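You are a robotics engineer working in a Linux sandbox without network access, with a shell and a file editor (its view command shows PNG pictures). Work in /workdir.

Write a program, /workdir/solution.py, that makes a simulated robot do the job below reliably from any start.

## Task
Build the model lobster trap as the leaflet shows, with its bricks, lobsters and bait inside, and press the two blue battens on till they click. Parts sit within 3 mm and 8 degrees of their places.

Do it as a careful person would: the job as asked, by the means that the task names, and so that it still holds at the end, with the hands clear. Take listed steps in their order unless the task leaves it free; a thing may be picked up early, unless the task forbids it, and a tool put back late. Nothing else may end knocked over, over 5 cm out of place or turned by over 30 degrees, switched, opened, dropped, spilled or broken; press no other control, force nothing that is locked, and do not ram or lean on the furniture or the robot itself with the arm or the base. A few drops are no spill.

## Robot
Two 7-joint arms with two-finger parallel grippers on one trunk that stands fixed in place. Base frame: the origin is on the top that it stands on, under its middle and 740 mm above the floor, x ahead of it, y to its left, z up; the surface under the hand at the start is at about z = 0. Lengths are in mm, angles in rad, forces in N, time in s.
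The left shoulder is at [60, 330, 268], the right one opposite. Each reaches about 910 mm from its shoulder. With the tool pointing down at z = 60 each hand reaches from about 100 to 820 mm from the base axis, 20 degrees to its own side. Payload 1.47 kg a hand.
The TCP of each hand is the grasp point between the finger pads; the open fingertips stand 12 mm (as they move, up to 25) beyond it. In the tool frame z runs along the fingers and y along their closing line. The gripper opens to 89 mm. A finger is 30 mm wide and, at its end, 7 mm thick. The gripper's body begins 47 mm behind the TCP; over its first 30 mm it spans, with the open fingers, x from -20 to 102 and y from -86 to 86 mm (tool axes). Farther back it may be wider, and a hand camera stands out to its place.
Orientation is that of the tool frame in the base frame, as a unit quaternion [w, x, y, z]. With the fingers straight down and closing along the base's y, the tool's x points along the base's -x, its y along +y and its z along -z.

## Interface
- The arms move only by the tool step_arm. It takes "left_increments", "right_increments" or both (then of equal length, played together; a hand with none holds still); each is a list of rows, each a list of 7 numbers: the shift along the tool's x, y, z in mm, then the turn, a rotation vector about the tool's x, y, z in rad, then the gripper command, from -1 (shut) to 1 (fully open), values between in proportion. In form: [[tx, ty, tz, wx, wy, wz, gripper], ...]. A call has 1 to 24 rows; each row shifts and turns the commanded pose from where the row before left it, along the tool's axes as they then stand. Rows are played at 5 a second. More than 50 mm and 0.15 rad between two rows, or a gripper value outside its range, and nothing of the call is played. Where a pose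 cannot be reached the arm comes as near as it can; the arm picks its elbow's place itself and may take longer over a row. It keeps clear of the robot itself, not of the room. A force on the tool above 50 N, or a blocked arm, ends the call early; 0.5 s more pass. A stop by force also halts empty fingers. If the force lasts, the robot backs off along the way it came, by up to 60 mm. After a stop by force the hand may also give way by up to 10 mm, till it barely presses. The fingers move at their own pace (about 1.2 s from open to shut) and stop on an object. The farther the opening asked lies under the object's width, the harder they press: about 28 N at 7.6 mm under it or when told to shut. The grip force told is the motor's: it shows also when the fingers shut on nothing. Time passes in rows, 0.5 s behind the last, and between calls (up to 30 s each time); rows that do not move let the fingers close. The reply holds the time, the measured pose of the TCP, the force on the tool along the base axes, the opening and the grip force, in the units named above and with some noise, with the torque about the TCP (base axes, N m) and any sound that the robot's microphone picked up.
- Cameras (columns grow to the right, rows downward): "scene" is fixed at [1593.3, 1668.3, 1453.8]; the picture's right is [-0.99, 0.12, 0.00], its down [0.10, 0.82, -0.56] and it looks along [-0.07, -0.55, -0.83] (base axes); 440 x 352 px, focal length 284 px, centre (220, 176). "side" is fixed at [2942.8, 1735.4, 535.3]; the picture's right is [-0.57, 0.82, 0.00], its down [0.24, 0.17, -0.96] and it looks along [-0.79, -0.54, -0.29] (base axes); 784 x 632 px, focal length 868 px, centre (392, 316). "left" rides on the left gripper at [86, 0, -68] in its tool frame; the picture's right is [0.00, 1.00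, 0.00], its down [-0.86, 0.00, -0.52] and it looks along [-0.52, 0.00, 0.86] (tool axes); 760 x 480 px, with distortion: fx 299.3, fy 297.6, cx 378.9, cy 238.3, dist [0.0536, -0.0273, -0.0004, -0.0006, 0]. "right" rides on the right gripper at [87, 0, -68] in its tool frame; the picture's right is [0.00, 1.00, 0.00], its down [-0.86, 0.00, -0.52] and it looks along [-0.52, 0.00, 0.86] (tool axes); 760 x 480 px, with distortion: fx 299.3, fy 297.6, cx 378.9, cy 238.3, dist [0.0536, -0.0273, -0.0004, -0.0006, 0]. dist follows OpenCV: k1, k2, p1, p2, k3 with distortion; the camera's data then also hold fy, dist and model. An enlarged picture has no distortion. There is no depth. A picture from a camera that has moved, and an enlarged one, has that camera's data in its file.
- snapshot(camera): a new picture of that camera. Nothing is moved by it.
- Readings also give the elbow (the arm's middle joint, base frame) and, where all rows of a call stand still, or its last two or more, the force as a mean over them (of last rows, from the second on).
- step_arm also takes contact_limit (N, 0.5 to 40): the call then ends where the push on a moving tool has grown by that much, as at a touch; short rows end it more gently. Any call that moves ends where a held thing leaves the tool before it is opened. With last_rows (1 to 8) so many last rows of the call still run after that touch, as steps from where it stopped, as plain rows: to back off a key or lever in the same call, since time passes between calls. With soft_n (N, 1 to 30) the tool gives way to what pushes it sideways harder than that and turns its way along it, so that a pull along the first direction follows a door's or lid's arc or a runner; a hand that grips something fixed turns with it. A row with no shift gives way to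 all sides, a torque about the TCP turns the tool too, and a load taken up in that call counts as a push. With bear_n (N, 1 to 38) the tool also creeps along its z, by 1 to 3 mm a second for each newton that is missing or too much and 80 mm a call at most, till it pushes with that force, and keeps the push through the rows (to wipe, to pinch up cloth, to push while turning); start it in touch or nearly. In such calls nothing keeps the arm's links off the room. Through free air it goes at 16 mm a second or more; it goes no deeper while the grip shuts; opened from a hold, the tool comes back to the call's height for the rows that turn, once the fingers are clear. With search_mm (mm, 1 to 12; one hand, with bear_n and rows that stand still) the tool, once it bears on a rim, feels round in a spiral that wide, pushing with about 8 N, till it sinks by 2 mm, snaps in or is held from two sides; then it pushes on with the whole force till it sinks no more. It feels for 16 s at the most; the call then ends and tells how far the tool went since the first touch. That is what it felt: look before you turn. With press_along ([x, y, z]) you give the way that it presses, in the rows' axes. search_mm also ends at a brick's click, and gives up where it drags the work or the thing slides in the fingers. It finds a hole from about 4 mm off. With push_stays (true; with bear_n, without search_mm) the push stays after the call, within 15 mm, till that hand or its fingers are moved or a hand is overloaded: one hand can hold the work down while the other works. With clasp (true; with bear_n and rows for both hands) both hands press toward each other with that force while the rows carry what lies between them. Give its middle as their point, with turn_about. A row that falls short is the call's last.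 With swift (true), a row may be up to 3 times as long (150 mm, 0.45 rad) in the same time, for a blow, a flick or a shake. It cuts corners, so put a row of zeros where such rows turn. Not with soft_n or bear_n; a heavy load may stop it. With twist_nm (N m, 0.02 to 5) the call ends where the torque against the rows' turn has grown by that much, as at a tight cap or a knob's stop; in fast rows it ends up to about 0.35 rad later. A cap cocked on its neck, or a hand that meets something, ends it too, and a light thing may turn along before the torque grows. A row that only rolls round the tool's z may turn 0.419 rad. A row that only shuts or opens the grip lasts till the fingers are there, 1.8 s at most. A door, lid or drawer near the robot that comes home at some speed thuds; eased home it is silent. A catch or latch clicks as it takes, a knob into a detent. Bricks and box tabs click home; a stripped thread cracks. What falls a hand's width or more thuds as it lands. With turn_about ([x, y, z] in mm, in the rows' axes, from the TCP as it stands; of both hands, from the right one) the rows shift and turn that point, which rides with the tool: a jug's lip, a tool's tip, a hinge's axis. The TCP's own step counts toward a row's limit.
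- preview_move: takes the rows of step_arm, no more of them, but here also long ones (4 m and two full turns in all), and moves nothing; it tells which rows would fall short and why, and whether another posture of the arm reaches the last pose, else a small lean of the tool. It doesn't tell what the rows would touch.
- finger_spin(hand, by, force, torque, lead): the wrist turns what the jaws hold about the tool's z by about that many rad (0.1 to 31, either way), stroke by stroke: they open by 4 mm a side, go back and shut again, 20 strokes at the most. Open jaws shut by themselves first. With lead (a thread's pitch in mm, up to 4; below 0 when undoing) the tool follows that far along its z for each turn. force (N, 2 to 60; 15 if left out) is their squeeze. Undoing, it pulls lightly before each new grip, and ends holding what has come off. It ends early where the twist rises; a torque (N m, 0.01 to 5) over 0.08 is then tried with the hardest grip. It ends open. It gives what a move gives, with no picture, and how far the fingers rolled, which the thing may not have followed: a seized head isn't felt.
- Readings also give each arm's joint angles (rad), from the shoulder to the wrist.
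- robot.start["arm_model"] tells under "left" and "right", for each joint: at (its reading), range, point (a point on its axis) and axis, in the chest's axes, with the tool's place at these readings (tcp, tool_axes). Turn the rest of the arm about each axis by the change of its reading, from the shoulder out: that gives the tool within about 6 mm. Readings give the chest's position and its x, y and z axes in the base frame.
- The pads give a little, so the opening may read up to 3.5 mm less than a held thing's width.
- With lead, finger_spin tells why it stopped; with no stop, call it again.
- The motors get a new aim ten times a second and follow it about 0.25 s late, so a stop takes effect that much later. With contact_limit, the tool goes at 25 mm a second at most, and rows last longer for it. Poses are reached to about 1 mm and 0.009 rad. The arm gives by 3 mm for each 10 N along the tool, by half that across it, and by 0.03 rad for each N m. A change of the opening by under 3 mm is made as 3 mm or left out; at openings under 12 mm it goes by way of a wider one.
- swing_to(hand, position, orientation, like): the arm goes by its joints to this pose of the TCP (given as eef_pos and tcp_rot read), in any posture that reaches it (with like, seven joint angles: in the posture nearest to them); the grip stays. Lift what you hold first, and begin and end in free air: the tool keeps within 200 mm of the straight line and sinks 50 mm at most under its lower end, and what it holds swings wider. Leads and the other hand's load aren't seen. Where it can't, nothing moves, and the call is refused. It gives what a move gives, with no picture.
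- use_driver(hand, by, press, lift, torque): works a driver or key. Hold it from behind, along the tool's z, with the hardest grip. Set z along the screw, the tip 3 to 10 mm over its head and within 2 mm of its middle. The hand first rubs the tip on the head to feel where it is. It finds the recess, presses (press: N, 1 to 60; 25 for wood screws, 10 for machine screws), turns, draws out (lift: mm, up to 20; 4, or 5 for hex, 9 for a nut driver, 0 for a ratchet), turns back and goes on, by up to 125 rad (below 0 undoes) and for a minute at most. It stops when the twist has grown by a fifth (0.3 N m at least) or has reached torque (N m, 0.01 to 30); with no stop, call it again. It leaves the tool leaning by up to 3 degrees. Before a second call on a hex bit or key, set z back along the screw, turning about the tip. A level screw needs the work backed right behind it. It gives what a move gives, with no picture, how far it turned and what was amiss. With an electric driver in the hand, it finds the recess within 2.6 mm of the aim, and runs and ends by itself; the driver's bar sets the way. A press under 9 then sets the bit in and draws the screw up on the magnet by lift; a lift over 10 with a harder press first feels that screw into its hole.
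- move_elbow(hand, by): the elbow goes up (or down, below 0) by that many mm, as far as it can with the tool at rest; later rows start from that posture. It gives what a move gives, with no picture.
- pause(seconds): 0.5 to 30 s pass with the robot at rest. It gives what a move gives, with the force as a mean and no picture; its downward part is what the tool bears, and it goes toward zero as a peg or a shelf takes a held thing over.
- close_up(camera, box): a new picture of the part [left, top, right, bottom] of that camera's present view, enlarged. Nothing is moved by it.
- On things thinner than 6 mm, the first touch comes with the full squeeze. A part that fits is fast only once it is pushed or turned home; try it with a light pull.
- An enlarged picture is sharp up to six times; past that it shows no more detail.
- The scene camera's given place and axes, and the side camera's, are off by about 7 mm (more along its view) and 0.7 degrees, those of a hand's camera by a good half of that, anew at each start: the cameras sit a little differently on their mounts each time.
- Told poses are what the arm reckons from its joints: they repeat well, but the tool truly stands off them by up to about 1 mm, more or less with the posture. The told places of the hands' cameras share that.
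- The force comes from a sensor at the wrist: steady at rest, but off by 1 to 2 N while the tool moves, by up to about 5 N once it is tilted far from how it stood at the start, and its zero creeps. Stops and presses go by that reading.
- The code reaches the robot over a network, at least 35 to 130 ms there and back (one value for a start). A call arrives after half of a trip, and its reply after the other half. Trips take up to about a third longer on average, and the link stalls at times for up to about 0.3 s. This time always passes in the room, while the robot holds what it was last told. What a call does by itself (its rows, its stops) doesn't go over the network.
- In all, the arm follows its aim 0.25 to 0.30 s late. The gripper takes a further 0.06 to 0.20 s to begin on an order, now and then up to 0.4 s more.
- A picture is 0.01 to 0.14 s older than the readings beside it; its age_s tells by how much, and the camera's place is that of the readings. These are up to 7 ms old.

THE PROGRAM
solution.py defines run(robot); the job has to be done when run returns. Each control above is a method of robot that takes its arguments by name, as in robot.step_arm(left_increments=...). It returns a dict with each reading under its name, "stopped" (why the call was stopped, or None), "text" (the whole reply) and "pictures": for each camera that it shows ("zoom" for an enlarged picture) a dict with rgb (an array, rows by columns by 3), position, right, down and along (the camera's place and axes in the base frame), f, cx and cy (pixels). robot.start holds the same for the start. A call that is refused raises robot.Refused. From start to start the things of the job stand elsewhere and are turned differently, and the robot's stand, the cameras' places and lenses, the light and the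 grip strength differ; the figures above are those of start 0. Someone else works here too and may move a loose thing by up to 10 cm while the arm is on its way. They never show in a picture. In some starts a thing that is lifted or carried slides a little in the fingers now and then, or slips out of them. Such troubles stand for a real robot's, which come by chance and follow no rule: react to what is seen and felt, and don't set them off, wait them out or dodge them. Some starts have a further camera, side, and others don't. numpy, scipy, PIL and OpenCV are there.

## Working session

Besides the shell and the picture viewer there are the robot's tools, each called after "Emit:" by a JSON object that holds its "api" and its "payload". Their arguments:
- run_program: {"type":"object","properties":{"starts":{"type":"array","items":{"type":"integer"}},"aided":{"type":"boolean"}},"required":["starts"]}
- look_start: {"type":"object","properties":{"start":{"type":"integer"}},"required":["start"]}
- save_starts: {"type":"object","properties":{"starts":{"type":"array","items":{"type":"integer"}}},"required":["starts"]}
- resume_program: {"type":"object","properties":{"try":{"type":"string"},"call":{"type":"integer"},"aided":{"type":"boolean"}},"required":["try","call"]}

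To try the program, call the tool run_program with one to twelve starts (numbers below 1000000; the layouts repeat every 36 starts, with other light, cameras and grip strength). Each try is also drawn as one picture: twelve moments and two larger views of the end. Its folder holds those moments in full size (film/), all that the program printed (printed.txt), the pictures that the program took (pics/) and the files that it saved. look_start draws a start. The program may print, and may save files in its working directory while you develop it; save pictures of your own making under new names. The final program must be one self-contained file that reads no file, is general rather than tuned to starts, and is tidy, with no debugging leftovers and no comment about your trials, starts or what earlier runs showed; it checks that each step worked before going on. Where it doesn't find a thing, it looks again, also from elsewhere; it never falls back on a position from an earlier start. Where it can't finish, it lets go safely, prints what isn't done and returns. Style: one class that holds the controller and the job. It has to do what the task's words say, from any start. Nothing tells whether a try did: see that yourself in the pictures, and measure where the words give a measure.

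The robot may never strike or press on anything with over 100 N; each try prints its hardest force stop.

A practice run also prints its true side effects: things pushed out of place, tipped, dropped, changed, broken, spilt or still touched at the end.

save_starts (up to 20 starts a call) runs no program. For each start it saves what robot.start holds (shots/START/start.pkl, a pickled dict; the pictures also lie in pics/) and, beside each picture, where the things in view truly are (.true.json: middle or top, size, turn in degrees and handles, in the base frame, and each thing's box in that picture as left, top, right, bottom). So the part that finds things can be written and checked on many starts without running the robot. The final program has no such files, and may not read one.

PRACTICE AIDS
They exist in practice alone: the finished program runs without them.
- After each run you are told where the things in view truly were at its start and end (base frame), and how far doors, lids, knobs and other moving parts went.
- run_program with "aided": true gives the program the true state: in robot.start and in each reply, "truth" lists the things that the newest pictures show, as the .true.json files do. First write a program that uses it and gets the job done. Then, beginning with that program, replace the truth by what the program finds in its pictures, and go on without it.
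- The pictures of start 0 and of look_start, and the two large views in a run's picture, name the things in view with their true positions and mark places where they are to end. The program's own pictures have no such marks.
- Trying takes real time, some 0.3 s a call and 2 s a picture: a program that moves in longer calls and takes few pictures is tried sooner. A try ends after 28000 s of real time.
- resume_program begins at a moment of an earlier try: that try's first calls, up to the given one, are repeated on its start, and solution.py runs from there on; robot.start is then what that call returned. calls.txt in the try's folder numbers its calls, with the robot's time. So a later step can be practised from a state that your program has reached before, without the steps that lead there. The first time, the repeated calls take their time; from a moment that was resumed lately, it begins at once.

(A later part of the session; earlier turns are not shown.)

```bash
cd /workdir && cat src/a_geom.py src/b_parts.py
```

```text
from contextlib import suppress
from functools import lru_cache
from itertools import islice
from types import SimpleNamespace as Record

import cv2
import numpy as np
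from scipy.optimize import least_squares
from scipy.spatial import ConvexHull
from scipy.spatial.transform import Rotation

X, Y, Z = np.eye(3)
WOOD = ("wood", "shaded wood")


# ---------------------------------------------------------------- rigid poses (4 x 4, mm)

def turn(vector):
    return cv2.Rodrigues(np.asarray(vector, float))[0]


def turn_vector(matrix):
    return Rotation.from_matrix(matrix).as_rotvec()


def pose(position=(0, 0, 0), axes=None, yaw=0.0):
    result = np.eye(4)
    result[:3, :3] = turn(Z * yaw) @ (np.eye(3) if axes is None else axes)
    result[:3, 3] = position
    return result


def invert(p):
    return pose(-p[:3, :3].T @ p[:3, 3], p[:3, :3].T)


def shifted(p, by):
    return pose(p[:3, 3] + by, p[:3, :3])


def apply(p, points):
    return np.asarray(points, float) @ p[:3, :3].T + p[:3, 3]


def twisted(p, twist):
    """The pose moved by a shift and a turn, both in its own axes."""
    return p @ pose(twist[:3], turn(twist[3:]))


def twist_between(a, b):
    step = invert(a) @ b
    return np.r_[step[:3, 3], turn_vector(step[:3, :3])]


def upright(axes):
    """The nearest true rotation."""
    left, _, right = np.linalg.svd(np.asarray(axes, float))
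    return left @ right


def unit(v):
    return v / np.maximum(np.linalg.norm(v, axis=-1, keepdims=True), 1e-9)


# ---------------------------------------------------------------- shapes made of convex solids

def solid(corners, spacing=2.5):
    """A convex solid with points along its edges.

    An edge point is a row: place, tangent, the two face normals, whether the edge is sharp (smooth ones show only
    as outlines) and how far it lies sunk under its face.
    """
    hull = ConvexHull(corners)
    normals = hull.equations[:, :3]
    rows = []
    for i, (face, neighbours) in enumerate(zip(hull.simplices, hull.neighbors)):
        for k, j in enumerate(neighbours):
            bend = normals[i] @ normals[j]
            if j > i and bend < 0.9999:
                a, b = hull.points[np.delete(face, k)]
                length = np.linalg.norm(b - a)
                count = max(1, int(round(length / spacing)))
                rows += [np.r_[a + (b - a) * (n + 0.5) / count, (b - a) / length, normals[i], normals[j],
                               bend < 0.75, 0] for n in range(count)]
    planes = hull.equations[np.unique(hull.equations.round(4), axis=0, return_index=True)[1]]
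    return Record(corners=hull.points[hull.vertices], planes=planes, edges=np.array(rows))


def box(x, y, z, spacing=2.5):
    return solid([(a, b, c) for a in x for b in y for c in z], spacing)


def circle(radius, count):
    angles = np.arange(count) * 2 * np.pi / count
    return radius * np.c_[np.cos(angles), np.sin(angles), np.zeros(count)]


def lathe(x, y, profile, count=20):
    return solid(np.vstack([circle(radius, count) + (x, y, z) for radius, z in profile]))


def ring(x, y, z, radius, facing=1, sunk=1.0):
    """Edge points of a hole's rim, which lies sunk under the face at z."""
    out = circle(1.0, 16)
    normal = np.tile(Z * facing, (16, 1))
    return np.c_[out * radius + (x, y, z - facing * sunk), np.cross(Z, out), normal, normal, np.ones(16),
                 np.full(16, sunk)]


def blob(middle, radii, yaw=0.0):
    """An ellipsoid with a flat top and bottom."""
    corners = np.vstack([circle(np.sqrt(1 - h * h), 12) + (0, 0, h / 0.85) for h in (-0.85, -0.45, 0, 0.45, 0.85)])
    return solid(apply(pose(middle, yaw=yaw), corners * radii), 2.0)


def shape(solids, rings=(), colours=WOOD):
    corners = np.vstack([s.corners for s in solids])
    size = np.ptp(corners, axis=0)
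    inner = [s.corners.mean(0) + (s.corners - s.corners.mean(0)) * share for s in solids for share in (0.3, 0.6)]
    return Record(solids=solids, corners=corners, edges=np.vstack([s.edges for s in solids] + list(rings)),
                  colours=colours, hue=colours[:1], inner=thinned(np.vstack(inner), 150), middle=corners.min(0) + size / 2,
                  radius=np.linalg.norm(size) / 2)


def joined(bodies):
    """One shape from several, given as (shape, pose)."""
    def moved(rows, where):
        return np.c_[apply(where, rows[:, :3]), (rows[:, 3:12].reshape(-1, 3) @ where[:3, :3].T).reshape(-1, 9),
                     rows[:, 12:]]

    solids = [Record(corners=apply(where, s.corners), planes=s.planes @ invert(where), edges=np.zeros((0, 14)))
              for form, where in bodies for s in form.solids]
    return shape(solids, [moved(form.edges, where) for form, where in bodies])


def thinned(rows, most):
    return rows if len(rows) <= most else rows[np.linspace(0, len(rows) - 1, most).astype(int)]


def surface(solids, spacing):
    """Points spread over the faces of solids."""
    points = []
    for part in solids:
        for a, b, c in part.corners[ConvexHull(part.corners).simplices]:
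            count = int(max(np.linalg.norm(u - v) for u, v in ((a, b), (b, c), (c, a))) / spacing) + 1
            i, j = np.triu_indices(count + 1)
            points.append(a + np.outer(i / count, b - a) + np.outer(1 - j / count, c - a))
    points = np.vstack([part.corners for part in solids] + points)
    return points[np.unique(np.floor(points / spacing), axis=0, return_index=True)[1]]


def depth_in(solids, points):
    """How far each point lies inside the solids (below 0: outside)."""
    return -np.min([(points @ part.planes[:, :3].T + part.planes[:, 3]).max(1) for part in solids], axis=0)


def span(middle, width):
    return middle - width / 2, middle + width / 2


# ---------------------------------------------------------------- height maps

def relief(bodies, middle, half, step, growth):
    """The height of the table and of bodies (shape, pose) round a point; the bodies are widened by growth."""
    corner, count = np.asarray(middle[:2], float) - half, int(2 * half / step) + 1
    heights = np.zeros((count, count))
    for form, where in bodies:
        for part in form.solids:
            corners = apply(where, part.corners)
            low = np.clip(np.ceil((corners[:, :2].min(0) - growth - corner) / step), 0, count).astype(int)
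            high = np.clip(np.floor((corners[:, :2].max(0) + growth - corner) / step) + 1, 0, count).astype(int)
            if (high > low).all():
                normals = part.planes[:, :3] @ where[:3, :3].T
                level = normals @ where[:3, 3] - part.planes[:, 3] + growth * np.hypot(normals[:, 0], normals[:, 1])
                x, y = (corner[k] + step * np.arange(low[k], high[k]) for k in (0, 1))
                rise = np.where(np.abs(normals[:, 2]) < 1e-5, 1e-5, normals[:, 2])
                z = (level - x[:, None, None] * normals[:, 0] - y[:, None] * normals[:, 1]) / rise
                top = np.minimum(z[..., rise > 0].min(2), corners[:, 2].max())
                patch = heights[low[0]:high[0], low[1]:high[1]]
                patch[:] = np.maximum(patch, np.where(top >= z[..., rise < 0].max(2), top, 0))
    return Record(corner=corner, step=step, heights=heights)


def headroom(ground, points):
    """The least height of each set of points above a height map."""
    cells = np.clip(np.rint((points[..., :2] - ground.corner) / ground.step).astype(int), 0, len(ground.heights) - 1)
    return (points[..., 2] - ground.heights[cells[..., 0], cells[..., 1]]).min(-1)


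# ---------------------------------------------------------------- the kit (each part's origin lies where it is seated)

SIDES = (-1, 1)
PEGS = (-54, -18, 18, 54)
TRAY_TOP = 18


def floor_shape():
    solids = [box((-129, 129), span(35.5 * n, 31), (0, 5)) for n in range(-2, 3)]
    solids += [box(span(x, 24), (-y, y), (5, 20)) for x, y in ((-115, 90), (0, 72), (115, 90))]
    for x, y, outer, inner, top in ((-57.4, 53, (67.3, 35.6), (57.6, 25.4), 11), (56, 36, (39.8, 22), (27, 9.3), 15)):
        for middle in (-y, y):
            for s in SIDES:
                solids += [box(span(x, outer[0]), (middle + s * inner[1] / 2, middle + s * outer[1] / 2), (5, top)),
                           box((x + s * inner[0] / 2, x + s * outer[0] / 2), span(middle, outer[1]), (5, top))]
    holes = [(x, s * y) for s in SIDES for x, y in ((-115, 80), (-115, 58), (0, 58), (115, 58), (115, 80))]
    return shape(solids + [lathe(-57.5, 0, [(2, 5), (2, 44), (1, 46)], 8)], [ring(x, y, 20, 3.8) for x, y in holes])


def posts(apart, thickness, height):
    return [part for x in (-apart, apart) for part in (box(span(x, 14), span(0, thickness), (0, height)),
                                                       lathe(x, 0, [(2.2, -12), (3.5, -9.5), (3.5, 0)], 12))]


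def frame_shape(rails, pegs, rings):
    return shape(posts(58, 16, 68) + [box((-68, 68), (-8, 8), (68, 82))] + [box((-51, 51), (-2, 2), z) for z in rails]
                 + [lathe(x, 0, [(2.5, 82), (2.5, 96), (1.5, 98)], 12) for x in pegs], rings)


def bevelled(length, width, height, bevel=0.28):
    """A block whose outline is a little smaller than its faces, since its edges are rounded."""
    return box(span(0, length - 2 * bevel), span(0, width - 2 * bevel), (bevel, height - bevel))


def strip_shape(length, width, height, holes, radius, colours):
    rings = [ring(x, 0, z, radius, facing, 0.7) for x in holes for z, facing in ((height, 1), (0, -1))]
    return shape([bevelled(length, width, height)], rings, colours)


def lobster_shape():
    solids = [blob((3.1, 0, 7.8), (17, 10.6, 6.9)), blob((-16.3, 0, 6.1), (6.3, 9.4, 6.4)),
              blob((-22.3, 0, 5.3), (6.3, 8.8, 5.5)), blob((-28.3, 0, 4.5), (6.3, 8.2, 4.7)),
              blob((-35.3, 0, 2.4), (5.6, 11.2, 2.6)), box((-12, 12), (-3.9, 3.9), (-9, 2))]
    for s in SIDES:
        solids += [blob((17, s * 11.4, 3.8), (8, 2.6, 2.8), s * 0.75), blob((30.4, s * 15.8, 4.8), (11, 6, 4.6), s * -0.22)]
    return shape(solids, colours=("lobster", "brick"))


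def buoy_shape():
    profiles = ([(2, -10), (3, -8), (3, 0)], [(7, 0), (7, 12.3)], [(3, 69.5), (3, 80)],
                [(11.8, 12.3), (15, 18), (15, 42), (12.3, 54.5), (4.5, 69.5)])
    return shape([lathe(0, 0, profile) for profile in profiles], colours=("buoy", "paper", "wood"))


def leaflet_shape():
    sheet = solid([(x - back, y, z) for x, z in ((0, 0), (-152, 270)) for y in (-210, 210) for back in (0, 3)], 6)
    return shape([sheet, box((-193, 0), (-210, 210), (0, 2), 6)], colours=("paper",))


def half_turns(form, axes):
    """The moves that map a shape onto itself: none, and half turns about axes through its middle."""
    return [pose()] + [pose(form.middle) @ pose(axes=turn(axis * np.pi)) @ pose(-form.middle) for axis in axes]


def lying(form, turns, supports=(0, TRAY_TOP)):
    """The poses of a shape that is turned so and lies on the table or a tray."""
    return [pose(Z * (z - (form.corners @ turn(vector)[2]).min()), turn(vector)) for vector in turns for z in supports]


def grip(axis, width, face, slides, target=None):
    """A way to pinch a part: the closing axis, the width there, the box that the pinched faces span, the shifts of
    the fingers that may be tried, and the point that they are best centred on."""
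    ticks = [np.linspace(low, high, int((high - low) / 1.5) + 1) for low, high in face]
    points = np.stack(np.meshgrid(*ticks), -1).reshape(-1, 3)
    return Record(axis=axis, width=width, points=points, slides=slides, target=points.mean(0) if target is None else target)


def kind(name, form, seats=(), flips=(), usual=(), rests=(), grips=(), entry=0.0, round_=False):
    """A sort of thing: its seats in the trap, the axes of its like turns, how it usually lies, the turns in which it
    can be laid on the table, its grips, and the height over its seat at which it starts to engage."""
    return Record(name=name, shape=form, seats=list(seats), flips=half_turns(form, flips), usual=list(usual),
                  rests=lying(form, rests, [0]), grips=grips, entry=entry, round=round_)


def make_kinds():
    level, side, end = Z * 0, X * np.pi / 2, Y * np.pi / 2
    slotted, across, middle = [pose(Z * TRAY_TOP)], np.pi / 2, (0, 0)
    near, far = (0, -5, 5, -10, 10), (0, -8, 8, -16, 16, -28, 28, -42, 42)
    tray = shape([box((-164.5, 164.5), (-134.5, 134.5), (0, TRAY_TOP), 5)], colours=("tray",))
    bead = shape([lathe(0, 0, [(8, 0), (12, 4), (12, 20), (6, 28)], 24)],
                 [ring(0, 0, 28, 2.7, 1, 0.7), ring(0, 0, 0, 2.7, -1, 0.7)], ("bead", "brick"))
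    brick = shape([bevelled(56, 24, 18)], colours=("brick", "lobster"))
    panel = shape(posts(115, 11, 80) + [box((-108, 108), (-2.5, 2.5), (z, z + 16)) for z in (4, 34, 64)])
    end_frame, net_frame = frame_shape([(6, 22), (37, 53)], PEGS, []), frame_shape([(0, 4)], [], [ring(0, 0, 82, 3.3)])
    lath = strip_shape(256, 18, 8, (-115, 115), 3.05, WOOD)
    batten = strip_shape(136, 16, 10, PEGS, 2.8, ("batten",))
    lobster, buoy = lobster_shape(), buoy_shape()
    bar = grip(Y, 16, ((-64, 64), middle, (68, 82)), far)

    def edgewise(low, high, length=50, thickness=4):
        return grip(Z, high - low, ((-length, length), span(0, thickness), ((low + high) / 2,) * 2), far)

    return {sort.name: sort for sort in (
        kind("floor", floor_shape(), usual=[pose()]),
        kind("leaflet", leaflet_shape(), usual=[pose()]),
        kind("tray", tray, flips=[Z], usual=[pose()]),
        kind("bead", bead, [pose((-57.5, 0, 5))], [], lying(bead, [level]), [level, end],
             [grip(Y, 24, ((-3, 3), middle, (4, 20)), near)], 41, True),
        kind("lobster", lobster, [pose((56, s * 36, 15)) for s in SIDES], [], slotted, [level],
             [grip(Y, 21, ((-18, 6), middle, (3, 12)), (0, -2, 2), np.array([-8, 0, 7.5]))], 9),
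        kind("brick", brick, [pose((-57.4, s * 53, 5)) for s in SIDES], [X, Y, Z], lying(brick, [level, side]), [level],
             [grip(Y, 24, ((-28, 28), middle, (0, 18)), far[:7]), grip(X, 56, (middle, (-12, 12), (0, 18)), near),
              grip(Z, 18, ((-28, 28), (-12, 12), (9, 9)), far[:7])], 6),
        kind("side panel", panel, [pose((0, s * 80, 20)) for s in SIDES], [Z], slotted, [side],
             [grip(Y, 5, ((-64, 64), middle, (64, 80)), far)] + [edgewise(z, z + 16, 64, 5) for z in (4, 34, 64)], 12),
        kind("end frame", end_frame, [pose((s * 115, 0, 20), yaw=across) for s in SIDES], [Z], slotted, [side],
             [bar, edgewise(6, 22), edgewise(37, 53)], 12),
        kind("net frame", net_frame, [pose((0, 0, 20), yaw=across)], [Z], slotted, [side],
             [bar, edgewise(0, 4), edgewise(68, 82), edgewise(0, 82)], 12),
        kind("lath", lath, [pose((0, y, 102)) for y in PEGS], [X, Y, Z], [pose(Z * 26)], [level],
             [grip(Y, 18, ((-64, 64), middle, (0, 8)), far), edgewise(0, 8, 64, 18)], 16),
        kind("buoy", buoy, [pose((0, 0, 102))], [], slotted + lying(buoy, [end]), [end],
             [grip(Y, 30, ((-3, 3), middle, (18, 42)), near)], 10, True),
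        kind("batten", batten, [pose((s * 115, 0, 112), yaw=across) for s in SIDES], [X, Y, Z], lying(batten, [level]), [level],
             [grip(Y, 16, ((-64, 64), middle, (0, 10)), far), edgewise(0, 10, 64, 16)], 7))}


KINDS = make_kinds()
PARTS = ("bead", "lobster", "brick", "side panel", "end frame", "net frame", "lath", "buoy", "batten")  # the leaflet's order
```

```bash
cd /workdir && cat src/c_arm.py src/e_plan.py
```

```text
# ---------------------------------------------------------------- the gripper (tool axes) and the arm

OPEN = 88.8
CAMERA = pose((86.5, 0, -68), turn(Y * -0.544) @ turn(Z * np.pi / 2))


def tip_depth(gap):
    """How far the fingertips stand beyond the TCP."""
    return np.sqrt(55 ** 2 - (gap / 2 - 9) ** 2) - 30


@lru_cache(maxsize=64)
def finger_solids(gap, opened):
    """The two fingers, with the room they sweep between two openings."""
    inner, outer, low, high = gap / 2, opened / 2, tip_depth(gap), tip_depth(opened)
    solids = []
    for side in (-1, 1):
        outline = [(x, side * y, z) for y in (inner, outer + 7.5)
                   for x, z in ((-16, high - 45), (16, high - 45), (-16, low - 2.5), (16, low - 2.5), (-13.5, low),
                                (13.5, low))]
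        solids += [solid(outline), box((-9, 9), (side * (inner + 7), side * (outer + 14.5)), (high - 45, low - 7.5))]
    return solids


@lru_cache(maxsize=64)
def body_solids(gap):
    half, tip = gap / 2, tip_depth(gap)
    knuckle = min(half + 47, 86)
    solids = [solid([(a * x, b * y, z) for a in (-1, 1) for b in (-1, 1) for x, y, z in ((23, 50, -44), (39, 47, -150))]),
              box((-56, -28), (-20, 20), (-120, -78)), lathe(0, 0, [(42, -185), (42, -150)], 10)]
    for side in (-1, 1):
        solids.append(solid([(x, side * y, z) for x in (-7, 7) for y, z in (
            (half + 14, tip - 38), (knuckle, tip - 64), (knuckle, tip - 82), (45, -90), (half + 8, tip - 50))]))
        solids.append(solid([(x, side * y, z) for x in (-15, 15) for y, z in (
            (half + 2, tip - 44), (half + 19, tip - 39), (half + 22, tip - 52), (32, -58), (9, -50))]))
    return solids


CAMERA_SOLIDS = [solid(apply(CAMERA, box((-14, 14), (-13, 13), (-26, 0)).corners) - X * 7),
                 solid([(x, y, z + dz) for x, z in ((78, -88), (33, -120)) for y in (-6, 6) for dz in (-6, 6)])]
CAMERA_SHAPE = shape(CAMERA_SOLIDS)


@lru_cache(maxsize=64)
def hand_shape(gap):
    return shape(finger_solids(gap, gap) + body_solids(gap))


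@lru_cache(maxsize=64)
def hand_points(gap, opened):
    """Points on the fingers, and points on the rest of the hand."""
    return surface(finger_solids(gap, opened), 3.0), surface(body_solids(opened) + CAMERA_SOLIDS, 9.0)


def arm_of(model, chest):
    """An arm's joints in the base frame, at the readings of its model."""
    return Record(at=np.array(model["at"]), range=np.array(model["range"]), points=apply(chest, model["point"]),
                  axes=unit(np.array(model["axis"]) @ chest[:3, :3].T),
                  tool=chest @ pose(model["tcp"], upright(np.transpose(model["tool_axes"]))))


def arm_state(arm, joints):
    """Tool poses, points on the joints and their axes, for rows of joint angles."""
    moved = np.tile(np.eye(4), (len(joints), 1, 1))
    steps = Rotation.from_rotvec(((joints - arm.at)[..., None] * arm.axes).reshape(-1, 3)).as_matrix()
    steps = steps.reshape(-1, 7, 3, 3)
    points, axes = np.zeros((2, len(joints), 7, 3))
    for k in range(7):
        points[:, k] = moved[:, :3, :3] @ arm.points[k] + moved[:, :3, 3]
        axes[:, k] = moved[:, :3, :3] @ arm.axes[k]
        moved[:, :3, :3] = moved[:, :3, :3] @ steps[:, k]
        moved[:, :3, 3] = points[:, k] - moved[:, :3, :3] @ arm.points[k]
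    return moved @ arm.tool, points, axes


def leeway(arm, joints):
    """How far (rad) rows of joint angles are from the stops and from a stretched elbow."""
    return np.min([(joints - arm.range[:, 0]).min(-1), (arm.range[:, 1] - joints).min(-1), joints[..., 3] - 0.5], axis=0)


def postures(arm, targets):
    """Joint angles with the elbow on top for tool poses, and their leeway (below 0 where out of reach)."""
    offset = targets[:, :3, 3] - 150 * targets[:, :3, 2] - arm.points[1]
    joints = np.tile([0, 0.2, 0, 1.7, 0, 1.3, 0], (len(targets), 1))
    joints[:, 0] = np.arctan2(offset[:, 1], offset[:, 0]) * arm.axes[0, 2]
    free = [0, 1, 3, 4, 5]
    for _ in range(16):
        tools, points, axes = arm_state(arm, joints)
        along = tools[:, None, :3, 2]
        miss = np.c_[(targets - tools)[:, :3, 3] / 300, (targets - tools)[:, :3, 2]]
        slope = np.concatenate([np.cross(axes, tools[:, None, :3, 3] - points) / 300, np.cross(axes, along)], 2)[:, free]
        step = np.linalg.solve(slope @ slope.transpose(0, 2, 1) + 2e-3 * np.eye(5), slope @ miss[..., None])[..., 0]
        joints[:, free] += step / np.maximum(1, np.abs(step).max(1, keepdims=True) / 0.35)
    tools, _, axes = arm_state(arm, joints)
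    joints[:, 6] = np.arctan2((np.cross(tools[:, :3, 0], targets[:, :3, 0]) * axes[:, 6]).sum(1),
                              (tools[:, :3, 0] * targets[:, :3, 0]).sum(1))
    return joints, np.where(np.abs(miss).max(1) < 0.005, leeway(arm, joints), -1)


def follow(arm, joints, path):
    """The joint angles along a path when the joints move as little as they can; None if the arm can't follow."""
    result = []
    for target in path:
        for _ in range(3):
            (tool,), (points,), (axes,) = arm_state(arm, joints[None])
            miss = np.r_[(target - tool)[:3, 3] / 300, turn_vector(target[:3, :3] @ tool[:3, :3].T)]
            slope = np.c_[np.cross(axes, tool[:3, 3] - points) / 300, axes]
            joints = joints + slope @ np.linalg.solve(slope.T @ slope + 2e-4 * np.eye(6), miss)
        if np.abs(miss).max() > 0.01:
            return None
        result.append(joints)
    return np.array(result)


HAND_BALLS = np.array([(0, 0, -165, 55), (0, 0, -105, 62), (0, 45, -62, 45), (0, -45, -62, 45), (87, 0, -80, 26),
                       (55, 0, -105, 20), (0, 28, -10, 38), (0, -28, -10, 38)], float)


def link_balls(arm, joints):
    """Balls (x, y, z, radius) that cover the links from the shoulder to the wrist, for rows of joint angles."""
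    _, points, axes = arm_state(arm, joints)
    lengthwise = axes[:, 4] * ((points[:, 3] - points[:, 4]) * axes[:, 4]).sum(1, keepdims=True)
    chain = [points[:, 1], points[:, 2], points[:, 3], points[:, 4] + 0.8 * lengthwise, points[:, 4], points[:, 6]]
    return np.stack([np.c_[a + (b - a) * (n + 1) / count, np.full(len(a), radius)]
                     for a, b, count, radius in zip(chain, chain[1:], (5, 1, 2, 5, 2), (72, 72, 65, 62, 58))
                     for n in range(count)], 1)


def ball_gap(first, second):
    """The least distance between each row of balls and one set of balls."""
    apart = np.linalg.norm(first[..., None, :3] - second[:, :3], axis=-1)
    return (apart - first[..., None, 3] - second[:, 3]).min((-1, -2))


def glide(start, end, step, winding=0):
    """Poses from start to end in even rows; winding adds whole turns to the roll about the tool's z."""
    axis = np.cross(start[:3, 2], end[:3, 2])
    tilt = unit(axis) * np.arctan2(np.linalg.norm(axis), start[:3, 2] @ end[:3, 2])
    rest = (turn(tilt) @ start[:3, :3]).T @ end[:3, :3]
    roll = np.arctan2(rest[1, 0], rest[0, 0]) + 2 * np.pi * winding
    way = end[:3, 3] - start[:3, 3]
    count = int(np.ceil(max(np.linalg.norm(way) / step, np.hypot(np.linalg.norm(tilt), roll) / 0.14, 1)))
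    return [pose(start[:3, 3] + way * t, turn(tilt * t) @ start[:3, :3] @ turn(Z * roll * t))
            for t in np.arange(1, count + 1) / count]


def looking(point, distance, heading, elevation, raised=0.0):
    """The tool pose whose camera sees a point from that way, while it looks more steeply by the angle raised."""
    def ray(slope):
        return np.array([np.cos(heading) * np.cos(slope), np.sin(heading) * np.cos(slope), -np.sin(slope)])

    along, right = ray(elevation + raised), np.array([-np.sin(heading), np.cos(heading), 0])
    return pose(point - distance * ray(elevation), np.c_[right, np.cross(along, right), along]) @ invert(CAMERA)


# ---------------------------------------------------------------- choosing how to hold a part

STEEPEST = np.radians(54)


def slack_opening(width):
    """The least opening that lets a part go."""
    return max(width + 5, 13)


@lru_cache(maxsize=None)
def holds_of(name):
    """The ways to hold a kind of part, in groups of one orientation: tool axes, TCP places and costs (part's frame),
    a few samples of the holds, and the sample that stands for each hold."""
    groups = []
    for way in KINDS[name].grips:
        tip, start = tip_depth(way.width), Y if way.axis[2] else Z
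        for angle in np.arange(24) * np.pi / 12:
            for sign in SIDES:
                along = turn(way.axis * angle) @ start
                axes = np.c_[np.cross(sign * way.axis, along), sign * way.axis, along]
                x, _, z = ((way.points - way.target) @ axes).T
                slide, depth = (a.ravel() for a in np.meshgrid(way.slides, np.arange(-4, 20.0)))
                under = (np.abs(x - slide[:, None]) < 15) & (z < depth[:, None] - 0.4) & (z > depth[:, None] - 40)
                cover = under.sum(1) / min(len(x), 150)
                good = (cover > 0.3) & (depth < z[np.abs(x) < 20].max() + 4.5)
                cost = 1.2 * (1 - np.minimum(under.sum(1) / under[good].sum(1).max(initial=1), 1)) + np.abs(slide) / 30
                places = way.target + np.c_[slide, 0 * slide, depth - tip] @ axes.T
                if good.any():
                    _, samples, sample_of = np.unique(np.rint(slide[good] / 27), return_index=True, return_inverse=True)
                    groups.append(Record(width=way.width, axes=axes, places=places[good], samples=samples, sample_of=sample_of,
                                         costs=(cost + way.width / 100 - 0.004 * depth)[good]))
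    return groups


def like_poses(sort, where):
    """The poses in which a part would look the same."""
    if not sort.round:
        return [where @ flip for flip in sort.flips]
    count = 12 if abs(where[2, 2]) > 0.9 else 2
    return [where @ pose(yaw=np.arctan2(where[2, 1], where[2, 0]) + 2 * np.pi * k / count) for k in range(count)]


def lowest(points, cell):
    """Of the points over each cell of the ground, the lowest."""
    points = points[np.argsort(points[:, 2])]
    return points[np.unique(np.floor(points[:, :2] / cell) @ (1, 1000), return_index=True)[1]]


def grounds_at(bodies, point):
    """Height maps round a point for fingers in a tight spot, for fingers with room, and for the rest of the hand."""
    return [relief(bodies, point, half, step, growth) for half, step, growth in ((120, 1, 1.2), (120, 1, 4.5), (300, 3, 7))]


def hand_room(grounds, width, axes, places):
    """For a hand at these places: whether it is free, and whether there is room to open wider."""
    fingers, rest = (lowest(points @ axes.T, cell) + places[:, None]
                     for points, cell in zip(hand_points(width, slack_opening(width)), (2.0, 6.0)))
    free = (headroom(grounds[0], fingers) > 1.4) & (headroom(grounds[2], rest) > 7)
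    return free, headroom(grounds[1], fingers) > 1.4


def reach_costs(arm, tools, tall):
    """The cost of having an arm at these tool poses and a little above them; its links must keep off the tall balls."""
    raised = tools.copy()
    raised[:, 2, 3] = np.maximum(tools[:, 2, 3] + 60, 200)
    joints, room = postures(arm, np.concatenate([tools, raised]))
    room, gap = (each.reshape(2, -1).min(0) for each in (room, ball_gap(link_balls(arm, joints), tall)))
    across = np.maximum(0, -tools[:, 1, 3] * np.sign(arm.points[0, 1])) / 300
    return np.where((room > 0.12) & (gap > 6), 2 * np.maximum(0, 0.5 - room) + np.maximum(0, 1 - gap / 20) + across, np.inf)


def stance(sort, wheres, grounds, tall, arms, shunned, among=None):
    """One end of a transfer, where a part has one of some poses at one place. It holds, for each hand and group of holds,
    each hold's cost at the best of the poses and which pose that is. Shunned are tool poses that have failed."""
    poses, tried, tools = [like for where in wheres for like in like_poses(sort, where)], [], []
    for g, group in enumerate(holds_of(sort.name)):
        for w, where in enumerate(poses) if among is None or any(g in costs for costs in among.costs.values()) else ():
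            axes = where[:3, :3] @ group.axes
            tilt = np.arccos(np.clip(-axes[2, 2], -1, 1))
            if tilt < STEEPEST:
                places = apply(where, group.places)
                free, roomy = hand_room(grounds, group.width, axes, places)
                if free.any():
                    costs = np.where(free, np.where(roomy, 0, 0.3) + 1.2 * tilt, np.inf)
                    costs += sum(np.linalg.norm(places - tool[:3, 3], axis=1) < 7
                                 for tool in shunned if (axes * tool[:3, :3]).sum() > 2.95)
                    tried.append((g, w, costs, len(tools) + group.sample_of))
                    tools += [pose(place, axes) for place in places[group.samples]]
    result = {hand: {} for hand in arms}
    for hand, arm in arms.items() if tried else ():
        reach = reach_costs(arm, np.array(tools), tall)
        for g, w, costs, index in tried:
            best, which = result[hand].get(g, (np.inf, 0))
            result[hand][g] = np.minimum(best, costs + reach[index]), np.where(costs + reach[index] < best, w, which)
    return Record(where=wheres[0], poses=poses, grounds=grounds, costs=result)


@lru_cache(maxsize=None)
def widest_opening(name, g, k):
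    """How wide the fingers may open at a hold for the part's own sake; 0 if the hand would run into the part."""
    group, edges = holds_of(name)[g], KINDS[name].shape.edges
    points = apply(invert(pose(group.places[k], group.axes)), thinned(edges[:, :3], 900))
    least, wide = slack_opening(group.width), min(group.width + 10, OPEN)
    if depth_in(finger_solids(group.width, least), points).max() > 0.5 or \
            depth_in(body_solids(group.width) + CAMERA_SOLIDS, points).max() > -4:
        return 0
    return max(wide, least) if depth_in(finger_solids(wide, wide), points).max() < -2.5 else least


def transfers(sort, take, give, hands):
    """Ways to bring a part from one stance to another in one grip, the best first."""
    groups, ranked = holds_of(sort.name), []
    for hand in hands:
        for g in take.costs[hand].keys() & give.costs[hand].keys():
            costs = groups[g].costs + take.costs[hand][g][0] + give.costs[hand][g][0]
            ranked += [(costs[k], hand, g, k) for k in np.flatnonzero(np.isfinite(costs))]
    for cost, hand, g, k in sorted(ranked):
        if widest_opening(sort.name, g, k):
            group, start = groups[g], take.poses[take.costs[hand][g][1][k]]
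            hold = pose(group.places[k], group.axes)
            tool = start @ hold
            roomy = hand_room(take.grounds, group.width, tool[:3, :3], tool[None, :3, 3])[1][0]
            yield Record(cost=cost, hand=hand, hold=hold, width=group.width, flip=invert(take.where) @ start,
                         tool=tool, goal=give.poses[give.costs[hand][g][1][k]],
                         opening=widest_opening(sort.name, g, k) if roomy else slack_opening(group.width))


def hands_apart(first, second):
    """Whether the hand that ends one transfer in the air is clear of the hand that begins the next one."""
    step, opened = invert(first.goal @ first.hold) @ second.tool, slack_opening(first.width)
    points = np.vstack([thinned(part, 250) for part in hand_points(second.width, second.opening)])
    solids = finger_solids(first.width, opened) + body_solids(opened) + CAMERA_SOLIDS
    return step[2, 2] < 0.4 and depth_in(solids, apply(step, points)).max() < -10


def backed(tool, distance):
    """A tool pose, moved upward along the faces of the fingers."""
    across = tool[:3, 1]
    return shifted(tool, distance * unit(Z - across * across[2]))


def placed(sort, axes, point):
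    """The pose of a part that is turned so and has its middle at a point."""
    return pose(point - axes @ sort.shape.middle, axes)
```

```bash
cd /workdir && sed -n 1,400p src/d_sight.py
```

```text
# ---------------------------------------------------------------- pictures

# log(red / green), log(blue / green) and their spreads
COLOURS = {"wood": (0.22, -0.40, 0.12, 0.17), "shaded wood": (0.35, -0.95, 0.1, 0.3), "brick": (0.66, -0.37, 0.13, 0.17),
           "lobster": (1.05, -0.3, 0.28, 0.3), "bead": (0.6, -0.92, 0.11, 0.27), "buoy": (0.11, -1.3, 0.1, 0.45),
           "batten": (-0.6, 0.45, 0.22, 0.2), "tray": (-0.26, -0.16, 0.12, 0.12), "table": (-0.18, 0.16, 0.12, 0.12),
           "paper": (0.0, -0.07, 0.07, 0.11)}


def view_of(picture, blockers):
    """An undistorted picture with its camera; blockers are bodies (shape, pose, growth) that may stand in the way."""
    told = pose(picture["position"], upright(np.transpose([picture[axis] for axis in ("right", "down", "along")])))
    smooth = cv2.GaussianBlur(picture["rgb"].astype(np.float32), (0, 0), 0.9)
    return Record(smooth=smooth, told=told, pose=told, f=picture["f"], blockers=blockers, maps={}, cast=np.zeros(2),
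                  centre=np.array([picture["cx"], picture["cy"]]) - 0.5)


def edge_field(smooth):
    """The strength of edges times the cosine and the sine of twice their normal's direction."""
    root = np.sqrt(smooth + 20)
    gx, gy = (cv2.Sobel(root, cv2.CV_32F, *order, scale=0.125) for order in ((1, 0), (0, 1)))
    cosine, sine = (gx * gx - gy * gy) @ np.ones(3, np.float32), (gx * gy) @ np.full(3, 2, np.float32)
    return cv2.merge([cosine, sine]) / (np.hypot(cosine, sine) + 0.12)[..., None]


def edge_map(view, level):
    """The view's edge field, blurred and shrunk by two to the power of level."""
    if level not in view.maps:
        view.maps[level] = cv2.pyrDown(edge_map(view, level - 1)) if level else edge_field(view.smooth)
    return view.maps[level]


def chroma(image):
    red, green, blue = np.log(cv2.split(image + 6))
    return red - green, blue - green


def colour_cast(views):
    """By how much a camera shifts the colours, judged from the table's."""
    pixels = np.vstack([np.dstack(chroma(view.smooth[::8, ::8])).reshape(-1, 2) for view in views]) - COLOURS["table"][:2]
    cast = np.zeros(2)
    for _ in range(25):
        weights = np.exp(-0.5 * np.minimum(((pixels - cast) ** 2).sum(1) / 0.06 ** 2, 60))
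        cast = weights @ pixels / weights.sum()
    return np.clip(cast, -0.2, 0.2)


def colour_map(view, colours):
    """How likely (0 to 255) each pixel is to have one of the colours."""
    if "wood" not in view.maps:
        red, blue = (plane - float(cast) for plane, cast in zip(chroma(view.smooth), view.cast))
        likely = [np.exp(-0.5 * np.minimum(((red - a) / da) ** 2 + ((blue - b) / db) ** 2, 60))
                  for a, b, da, db in COLOURS.values()]
        scale = 255 / (sum(likely) + 0.003)
        view.maps.update((name, (each * scale).astype(np.uint8)) for name, each in zip(COLOURS, likely))
    return sum(view.maps[name] for name in colours)


def sample(image, pixels):
    return cv2.remap(image, np.asarray(pixels, np.float32), None, cv2.INTER_LINEAR, borderMode=cv2.BORDER_REPLICATE)


def project(view, points):
    """Pixels and depths of points in the base frame."""
    local = (points - view.pose[:3, 3]) @ view.pose[:3, :3]
    depth = np.maximum(local[..., 2], 1.0)
    return local[..., :2] / depth[..., None] * view.f + view.centre, depth


def in_picture(view, points):
    pixels, depth = project(view, points)
    return ((pixels > 5) & (pixels < np.array(view.smooth.shape[1::-1]) - 6)).all(-1) & (depth > 20)


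def hidden(eye, points, bodies):
    """Which points lie behind or inside one of the bodies, given as (shape, pose, growth)."""
    def passing(start, rays, middle, reach):
        nearest = np.clip(rays @ (middle - start) / (rays * rays).sum(1), 0, 1)
        return ((start - middle + rays * nearest[:, None]) ** 2).sum(1) < reach ** 2

    result = np.zeros(len(points), bool)
    for form, where, growth in bodies:
        start, rays = apply(invert(where), eye), (points - eye) @ where[:3, :3]
        index = np.flatnonzero(~result & passing(start, rays, form.middle, form.radius + 2 * abs(growth)))
        for part in form.solids if len(index) else ():
            height = part.planes[:, :3] @ start + part.planes[:, 3] - growth
            slope = part.planes[:, :3] @ rays[index].T
            cut = -height[:, None] / np.where(np.abs(slope) < 1e-9, 1e-9, slope)
            enter, leave = np.where(slope <= -1e-9, cut, 0).max(0), np.where(slope <= -1e-9, 1, cut).min(0)
            result[index] |= np.maximum(enter, 0) < np.minimum(leave, 1)
    return result


def facing_edges(form, eye):
    """The edge points of a shape that would show from a place in its own frame."""
    towards = eye - form.edges[:, :3]
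    first, second = ((towards * form.edges[:, k:k + 3]).sum(1) > 0 for k in (6, 9))
    return np.flatnonzero(np.where(form.edges[:, 12] > 0, first | second, first ^ second))


def mouths(edges):
    """Edge points, with the rims of holes raised to their faces."""
    return edges[:, :3] + edges[:, 6:9] * edges[:, 13:]


def visible_edges(view, form, where, others, most):
    """Indices of the edge points that the view shows, up to about the number given."""
    eye = view.pose[:3, 3]
    index = facing_edges(form, apply(invert(where), eye))
    index = thinned(index[in_picture(view, apply(where, form.edges[index, :3]))], 2 * most)
    bodies = [(form, where, -0.25)] + others + view.blockers
    return index[~hidden(eye, apply(where, mouths(form.edges[index])), bodies)]


def visible_inner(view, form, where, others):
    """The points inside a shape at which the view should show its colour."""
    points = apply(where, form.inner)
    return form.inner[in_picture(view, points) & ~hidden(view.pose[:3, 3], points, others + view.blockers)]


def pixel_slopes(view, where, local):
    """The pixels of a body's points, their depths, and how the pixels move with a twist of the body."""
    pixels, depth = project(view, apply(where, local))
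    lens = np.concatenate([np.tile(np.eye(2) * view.f, (len(local), 1, 1)), (view.centre - pixels)[..., None]], 2)
    by_shift = lens / depth[:, None, None] @ view.pose[:3, :3].T @ where[:3, :3]
    return pixels, depth, np.concatenate([by_shift, np.cross(local[:, None], by_shift)], 2)


def edge_normals(slopes, edges):
    return unit((slopes[..., :3] @ edges[:, 3:6, None])[:, ::-1, 0]) * (-1, 1)


def doubled(normals):
    return np.c_[normals[:, 0] ** 2 - normals[:, 1] ** 2, 2 * normals[:, 0] * normals[:, 1]].astype(np.float32)


# ---------------------------------------------------------------- fitting shapes to pictures

def evened(slopes):
    """Weights that favour the few edge points which alone pin down some way of moving."""
    lever = (slopes @ np.linalg.inv(slopes.T @ slopes + np.diag([3.0] * 3 + [3e3] * 3)) * slopes).sum(1)
    return 0.5 + 0.5 * lever / max(lever.mean(), 1e-9)


def pose_scores(form, where, twists, views, others, blur):
    """How well edges and colour agree with the views for each twist of a pose; blur is in mm."""
    edge, tint, edge_count, tint_count = 0, 0, 30, 10
    twists = twists.astype(np.float32)
    for view in views:
        edges = form.edges[visible_edges(view, form, where, others, 700 // (len(views) + 1))]
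        if len(edges):
            pixels, depth, slopes = pixel_slopes(view, where, edges[:, :3])
            normals = edge_normals(slopes, edges)
            weights = evened((normals[:, None] @ slopes)[:, 0] * depth[:, None] / view.f)
            level = int(np.clip(np.rint(np.log2(blur * view.f / np.median(depth))), 0, 5))
            moved = (twists @ slopes.reshape(-1, 6).T.astype(np.float32) + pixels.ravel()) / 2 ** level
            field = sample(edge_map(view, level), moved.reshape(len(twists), -1, 2))
            edge = edge + field.reshape(len(twists), -1) @ (doubled(normals) * weights[:, None]).ravel()
            edge_count += len(edges)
        inner = thinned(visible_inner(view, form, where, others), 60)
        if len(inner):
            pixels, _, slopes = pixel_slopes(view, where, inner)
            moved = (twists @ slopes.reshape(-1, 6).T + pixels.ravel()).reshape(len(twists), -1, 2)
            tint = tint + sample(colour_map(view, form.colours), moved).sum(1) / 255
            tint_count += len(inner)
    return np.zeros(len(twists)) + edge / edge_count + 0.4 * tint / tint_count


def search_pose(form, start, views, others, sigma):
    """The best pose found by ever narrower random draws; sigma maps normal draws to twists of the start."""
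    rng = np.random.default_rng(0)
    extent = np.linalg.norm(sigma[:3]) + 0.5 * form.radius * np.linalg.norm(sigma[3:])
    rounds = int(np.clip(np.log(max(extent, 0.1) / 0.5) / np.log(1.7), 1, 8))
    where, parents, offset = start, np.zeros((1, 6)), np.zeros(6)
    for stage in range(rounds):
        scale = 1.3 / 1.7 ** stage
        count = 900 if stage == 0 else 400
        draws = np.vstack([parents, parents[np.arange(count) % len(parents)] + scale * rng.normal(size=(count, 6))])
        scores = pose_scores(form, where, (draws - offset) @ sigma.T, views, others, 0.1 * extent * scale)
        parents = draws[np.argsort(0.003 * (draws ** 2).sum(1) - scores)[:max(3, 14 - 3 * stage)]]
        where, offset = twisted(where, sigma @ (parents[0] - offset)), parents[0]
    return where


def nearest_edges(view, colours, pixels, normals, spread):
    """For each edge point, the offset in pixels to the likeliest edge in the picture, and that edge's merit."""
    reach = int(np.clip(2.5 * np.median(spread), 3, 40))
    steps = np.arange(-reach - 2, reach + 3)
    across = pixels[:, None] + normals[:, None] * steps[None, :, None]
    along = normals[:, None, ::-1] * (-1, 1)
    colour = sum(sample(view.smooth, across + along * k) for k in (-1.5, 0, 1.5)) / 3
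    change = np.linalg.norm(colour[:, 2:] - colour[:, :-2], axis=2)
    strength = change / (2 * np.sqrt(colour.mean((1, 2))[:, None] + 20))
    left, middle, right = strength[:, :-2], strength[:, 1:-1], strength[:, 2:]
    tint = sample(colour_map(view, colours), across) / 255
    merit = np.where((middle >= left) & (middle > right) & (middle > 0.25), middle / (middle + 0.8), 0)
    merit = merit * (0.15 + 0.85 * np.maximum(tint[:, :-4], tint[:, 4:]))
    offset = steps[2:-2] + 0.5 * (right - left) / np.maximum(2 * middle - left - right, 1e-6)
    best = (merit * np.exp(-0.5 * np.minimum((offset / spread[:, None]) ** 2, 50))).argmax(1)
    rows = np.arange(len(best))
    return np.where(merit[rows, best] > 0, offset[rows, best], 0), merit[rows, best]


def edge_equations(view, form, where, index, spread_mm):
    """Misses (mm) of a shape's edges in a view, their weights, and their slopes for a twist of the shape."""
    edges = form.edges[index]
    pixels, depth, slopes = pixel_slopes(view, where, edges[:, :3])
    normals, scale = edge_normals(slopes, edges), view.f / depth
    spread = np.maximum(spread_mm * scale, 0.8)
    offset, merit = nearest_edges(view, form.colours, pixels, normals, spread)
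    weight = merit / (1 + (offset / spread) ** 2) ** 2 / (0.3 ** 2 + (0.6 / scale) ** 2)
    return Record(miss=offset / scale, weight=weight, slope=(normals[:, None] @ slopes)[:, 0] / scale[:, None],
                  found=np.minimum(merit / 0.4, 1) * (np.abs(offset) < np.maximum(0.6 * scale, 1.1)))


def fit_pose(form, start, views, others, sigma):
    """Moves a shape onto its edges in the views, from a start whose doubt is sigma (as in search_pose).

    Gives the pose, the share of visible edges found, their number, the share of its colour, and the weight of
    the evidence for twists of the pose.
    """
    where, evidence, found = search_pose(form, start, views, others, sigma), np.zeros((6, 6)), np.zeros(0)
    trust = np.linalg.inv(sigma @ sigma.T + np.diag([1e-6] * 3 + [1e-10] * 3))
    for stage, spread in enumerate((1.0, 0.8, 0.6, 0.5, 0.4, 0.35)):
        if stage % 3 == 0:
            indices = [visible_edges(view, form, where, others, 1600 // (len(views) + 1)) for view in views]
        sets = [edge_equations(view, form, where, index, spread) for view, index in zip(views, indices) if len(index)]
        if sets:
            evidence = sum((e.slope.T * e.weight) @ e.slope for e in sets) / 6
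            pull = trust @ twist_between(where, start) + sum((e.slope.T * e.weight) @ e.miss for e in sets) / 6
            where = twisted(where, np.linalg.solve(trust + evidence, pull))
            found = np.concatenate([e.found * evened(e.slope) for e in sets])
    inner = [(view, apply(where, visible_inner(view, form, where, others))) for view in views]
    tint = [value for view, points in inner if len(points)
            for value in sample(colour_map(view, form.colours), project(view, points)[0][None])[0]]
    return Record(pose=where, share=found.sum() / (len(found) + 5), count=len(found),
                  tint=np.mean(tint) / 255 if tint else 0.0, evidence=evidence)


def insight(form, where, eye, bodies):
    """The weight of the evidence for twists of a shape's pose that a picture from a place would give."""
    local = apply(invert(where), eye)
    edges = form.edges[thinned(facing_edges(form, local), 80)]
    edges = edges[~hidden(eye, apply(where, mouths(edges)), bodies)]
    normals = unit(np.cross(edges[:, 3:6], edges[:, :3] - local))
    slopes = np.c_[normals, np.cross(edges[:, :3], normals)]
    return slopes.T @ slopes / (1 + np.linalg.norm(local) / 200) ** 2


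def doubt(where, shift, rise, spin, tilt, about=None):
    """The sigma of a pose that is unsure sideways, in height, about the vertical and in tilt, round a point of it."""
    back = where[:3, :3].T
    sigma = np.zeros((6, 6))
    sigma[:3, :3], sigma[3:, 3:] = back * (shift, shift, rise), back * (tilt, tilt, spin)
    if about is not None:
        sigma[:3, 3:] = np.cross(about, sigma[3:, 3:].T).T
    return sigma


# ---------------------------------------------------------------- finding shapes on the table

CELL = 2.5


def free_pixels(view):
    """1 where no blocker stands before the camera."""
    height, width = view.smooth.shape[:2]
    if "free" not in view.maps:
        pixels = np.dstack(np.meshgrid(np.arange(4, width, 8), np.arange(4, height, 8)))
        rays = np.c_[(pixels.reshape(-1, 2) - view.centre) / view.f, np.ones(pixels.size // 2)]
        free = ~hidden(view.pose[:3, 3], apply(view.pose, 300 * rays), view.blockers).reshape(pixels.shape[:2])
        view.maps["free"] = cv2.erode(free.astype(np.float32), None)
    return cv2.resize(view.maps["free"], (width, height))


def plan_view(views, area, z, colours):
    """Edge field and colour share of the level plane at z as the views agree on it, over the box round an area
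    (a convex outline); columns run along x."""
    (x0, y0), (x1, y1) = area.min(0), area.max(0)
    size = int((x1 - x0) / CELL), int((y1 - y0) / CELL)
    total, weights = 0, 0.3
    for view in views:
        lens = np.array([[view.f, 0, view.centre[0]], [0, view.f, view.centre[1]], [0, 0, 1]])
        plane = lens @ invert(view.pose)[:3] @ np.array([[CELL, 0, x0], [0, CELL, y0], [0, 0, z], [0, 0, 1]])
        step = view.f * CELL / max(view.pose[2, 3] - z, 50)
        stack = cv2.merge([view.smooth, colour_map(view, colours) / np.float32(255)])
        stack, free = (cv2.warpPerspective(image, plane, size, flags=cv2.INTER_LINEAR | cv2.WARP_INVERSE_MAP)
                       for image in (cv2.blur(stack, (int(step) | 1,) * 2), free_pixels(view)))
        ahead = plane[2, 0] * np.arange(size[0]) + plane[2, 1] * np.arange(size[1])[:, None] + plane[2, 2] > 50
        weight = cv2.erode(free * ahead, None)[..., None]
        total = total + weight * np.dstack([edge_field(np.ascontiguousarray(stack[..., :3])), stack[..., 3] - 0.5])
        weights = weights + weight
    return (total / weights).astype(np.float32)


def table_outline(views, area):
    """The outline of the table's top, a little widened."""
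    top = (plan_view(views, area, 0, ("table", "tray"))[..., 2] > 0.1).astype(np.uint8)
    top = cv2.dilate(cv2.erode(top, np.ones((5, 5))), np.ones((17, 17)))
    _, labels, stats, _ = cv2.connectedComponentsWithStats(top)
    sizes = stats[1:, cv2.CC_STAT_AREA]
    cells = np.argwhere(np.isin(labels, 1 + np.flatnonzero(sizes > 0.15 * sizes.max(initial=0))))[:, ::-1]
    return area.min(0) + CELL * cv2.convexHull(np.float32(cells))[:, 0] if len(cells) else area


def top_view(form, rest):
    """What shows of a resting shape from above: level edges (place, normal), and points of its top."""
    eye = apply(rest, form.middle) + Z * 1e5
    edges = form.edges[facing_edges(form, apply(invert(rest), eye))]
    edges = edges[~hidden(eye, apply(rest, mouths(edges)), [(form, rest, -0.25)])]
    tangents = edges[:, 3:6] @ rest[:3, :3].T
    level = np.abs(tangents[:, 2]) < 0.7
    ground = relief([(form, shifted(rest, Z * 100))], eye, form.radius, CELL, 0)
    top = np.c_[ground.corner + CELL * np.argwhere(ground.heights > 0), ground.heights[ground.heights > 0] - 100]
    return apply(rest, edges[level, :3]), unit(np.cross(Z, tangents[level])), top


def sightings(form, rest, period, views, area, most, blur):
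    """Likely poses of a shape that lies as in rest, shifted and turned by up to a period, the best first."""
    points, normals, top = top_view(form, rest)
    level = np.median(points[:, 2]) if period else apply(rest, form.middle)[2]
    plan = cv2.GaussianBlur(plan_view(views, area, level, form.hue), (0, 0), blur)
    corner, middle = area.min(0), apply(rest, form.middle) * (1, 1, 0)
    inside = cv2.fillConvexPoly(np.zeros(plan.shape[:2], np.float32), ((area - corner) / CELL).astype(np.int32), 1)
    if ((plan[..., 2] + 0.5) * inside).max() < 0.3:
        return []
    reach = np.linalg.norm((points - middle)[:, :2], axis=1).max()
    half = int(reach / CELL) + 3
    plan = cv2.copyMakeBorder(plan, half, half, half, half, cv2.BORDER_CONSTANT)
    found = []
    for yaw in np.linspace(0, period, int(period * reach / (7 * blur)) + 1, endpoint=False):
        spin = pose(yaw=yaw) @ pose(-middle)
        template = np.zeros((2 * half + 1, 2 * half + 1, 3), np.float32)
        for places, channels, values in ((points, slice(0, 2), doubled(normals @ spin[:3, :3].T)), (top, 2, 0.7)):
            columns, rows = np.rint(apply(spin, places)[:, :2] / CELL).astype(int).T + half
            np.add.at(template[..., channels], (rows, columns), values / len(places))
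        score = cv2.matchTemplate(plan, template, cv2.TM_CCORR) * inside
        rows, columns = np.nonzero((score == cv2.dilate(score, np.ones((7, 7)))) & (score > 0.07))
        for k in np.argsort(-score[rows, columns])[:most]:
            place = (corner[0] + CELL * columns[k], corner[1] + CELL * rows[k], 0)
            found.append((score[rows[k], columns[k]], pose(place) @ spin @ rest))
    return sorted(found, key=lambda item: -item[0])


def pose_gap(sort, first, second):
    """How far (mm) a part's corners lie apart in two poses, in its nearest like turn."""
    corners = sort.shape.corners * (0, 0, 1) if sort.round else sort.shape.corners
    return min(np.linalg.norm(apply(first @ flip, corners) - apply(second, corners), axis=1).max() for flip in sort.flips)


def overlap(form, where, bodies):
    """Whether a shape, without its pegs, runs well into one of the bodies."""
    points = np.vstack([form.inner, thinned(form.edges[:, :3], 300)])
    points = apply(where, points[points[:, 2] >= 0])
    for body, place, *_ in bodies:
        if np.linalg.norm(apply(place, body.middle) - apply(where, form.middle)) < body.radius + form.radius:
            depth = depth_in(body.solids, apply(invert(place), points))
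            if (depth > 1.5).mean() > 0.02 or (depth > -2).mean() > 0.6:
                return True
    return False


def standing_doubt(sort, where, shift, loose):
    """The sigma of a thing on the table; a loose one may also lean."""
    spin = 0 if sort.round and abs(where[2, 2]) > 0.9 else min(1.3 * shift / sort.shape.radius, 0.2)
    rise, tilt = (4, min(7 / sort.shape.radius, 0.25)) if loose else (0.3, 0.004)
    return doubt(where, shift, rise, spin, tilt, sort.shape.middle)


def free_doubt(form, where, shift):
    """The sigma of a shape whose points may be off by about a distance in any way."""
    sigma = np.diag(np.r_[np.full(3, shift), np.minimum(shift / spread_of(form), 0.25)])
    sigma[:3, 3:] = np.cross(form.middle, sigma[3:, 3:]).T
    return sigma


def held_doubt(sort, tool, held, slide, aside):
    """The sigma of a part that may have slid down between the pads, or aside; held is its pose in the tool's axes."""
    wobble = 0.04 if sort.name == "lobster" else 0.01
    pitch = max(slide, aside) * min(1.5 / sort.shape.radius, 0.025)
    ways = np.array([Z, tool[2, :3] * (1, 0, 1)]) * slide
    scales = np.diag([0, 0, 0, wobble, pitch, wobble])
    scales[:3, :3] = np.linalg.cholesky(np.diag([aside, 0.6, 0.5]) ** 2 + ways.T @ ways / 2)
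    return doubt(held, 1, 1, 1, 1, invert(held)[:3, 3]) @ scales


def grade(fit):
    return fit.share + 0.4 * min(fit.tint, 1.5 * fit.share)


def settle(sort, fit, views, others):
    """A freely fitted part, refitted as lying in one of its resting ways where the views allow that."""
    middle, options = apply(fit.pose, sort.shape.middle), []
    for rest in sort.usual + sort.rests:
        for flip in sort.flips:
            axes = (fit.pose @ flip)[:3, :3]
            if sort.round and abs(rest[2, 2]) < 0.5:
                axes = axes @ turn(Z * (np.arctan2(axes[2, 1], axes[2, 0]) - np.arctan2(rest[2, 1], rest[2, 0])))
```

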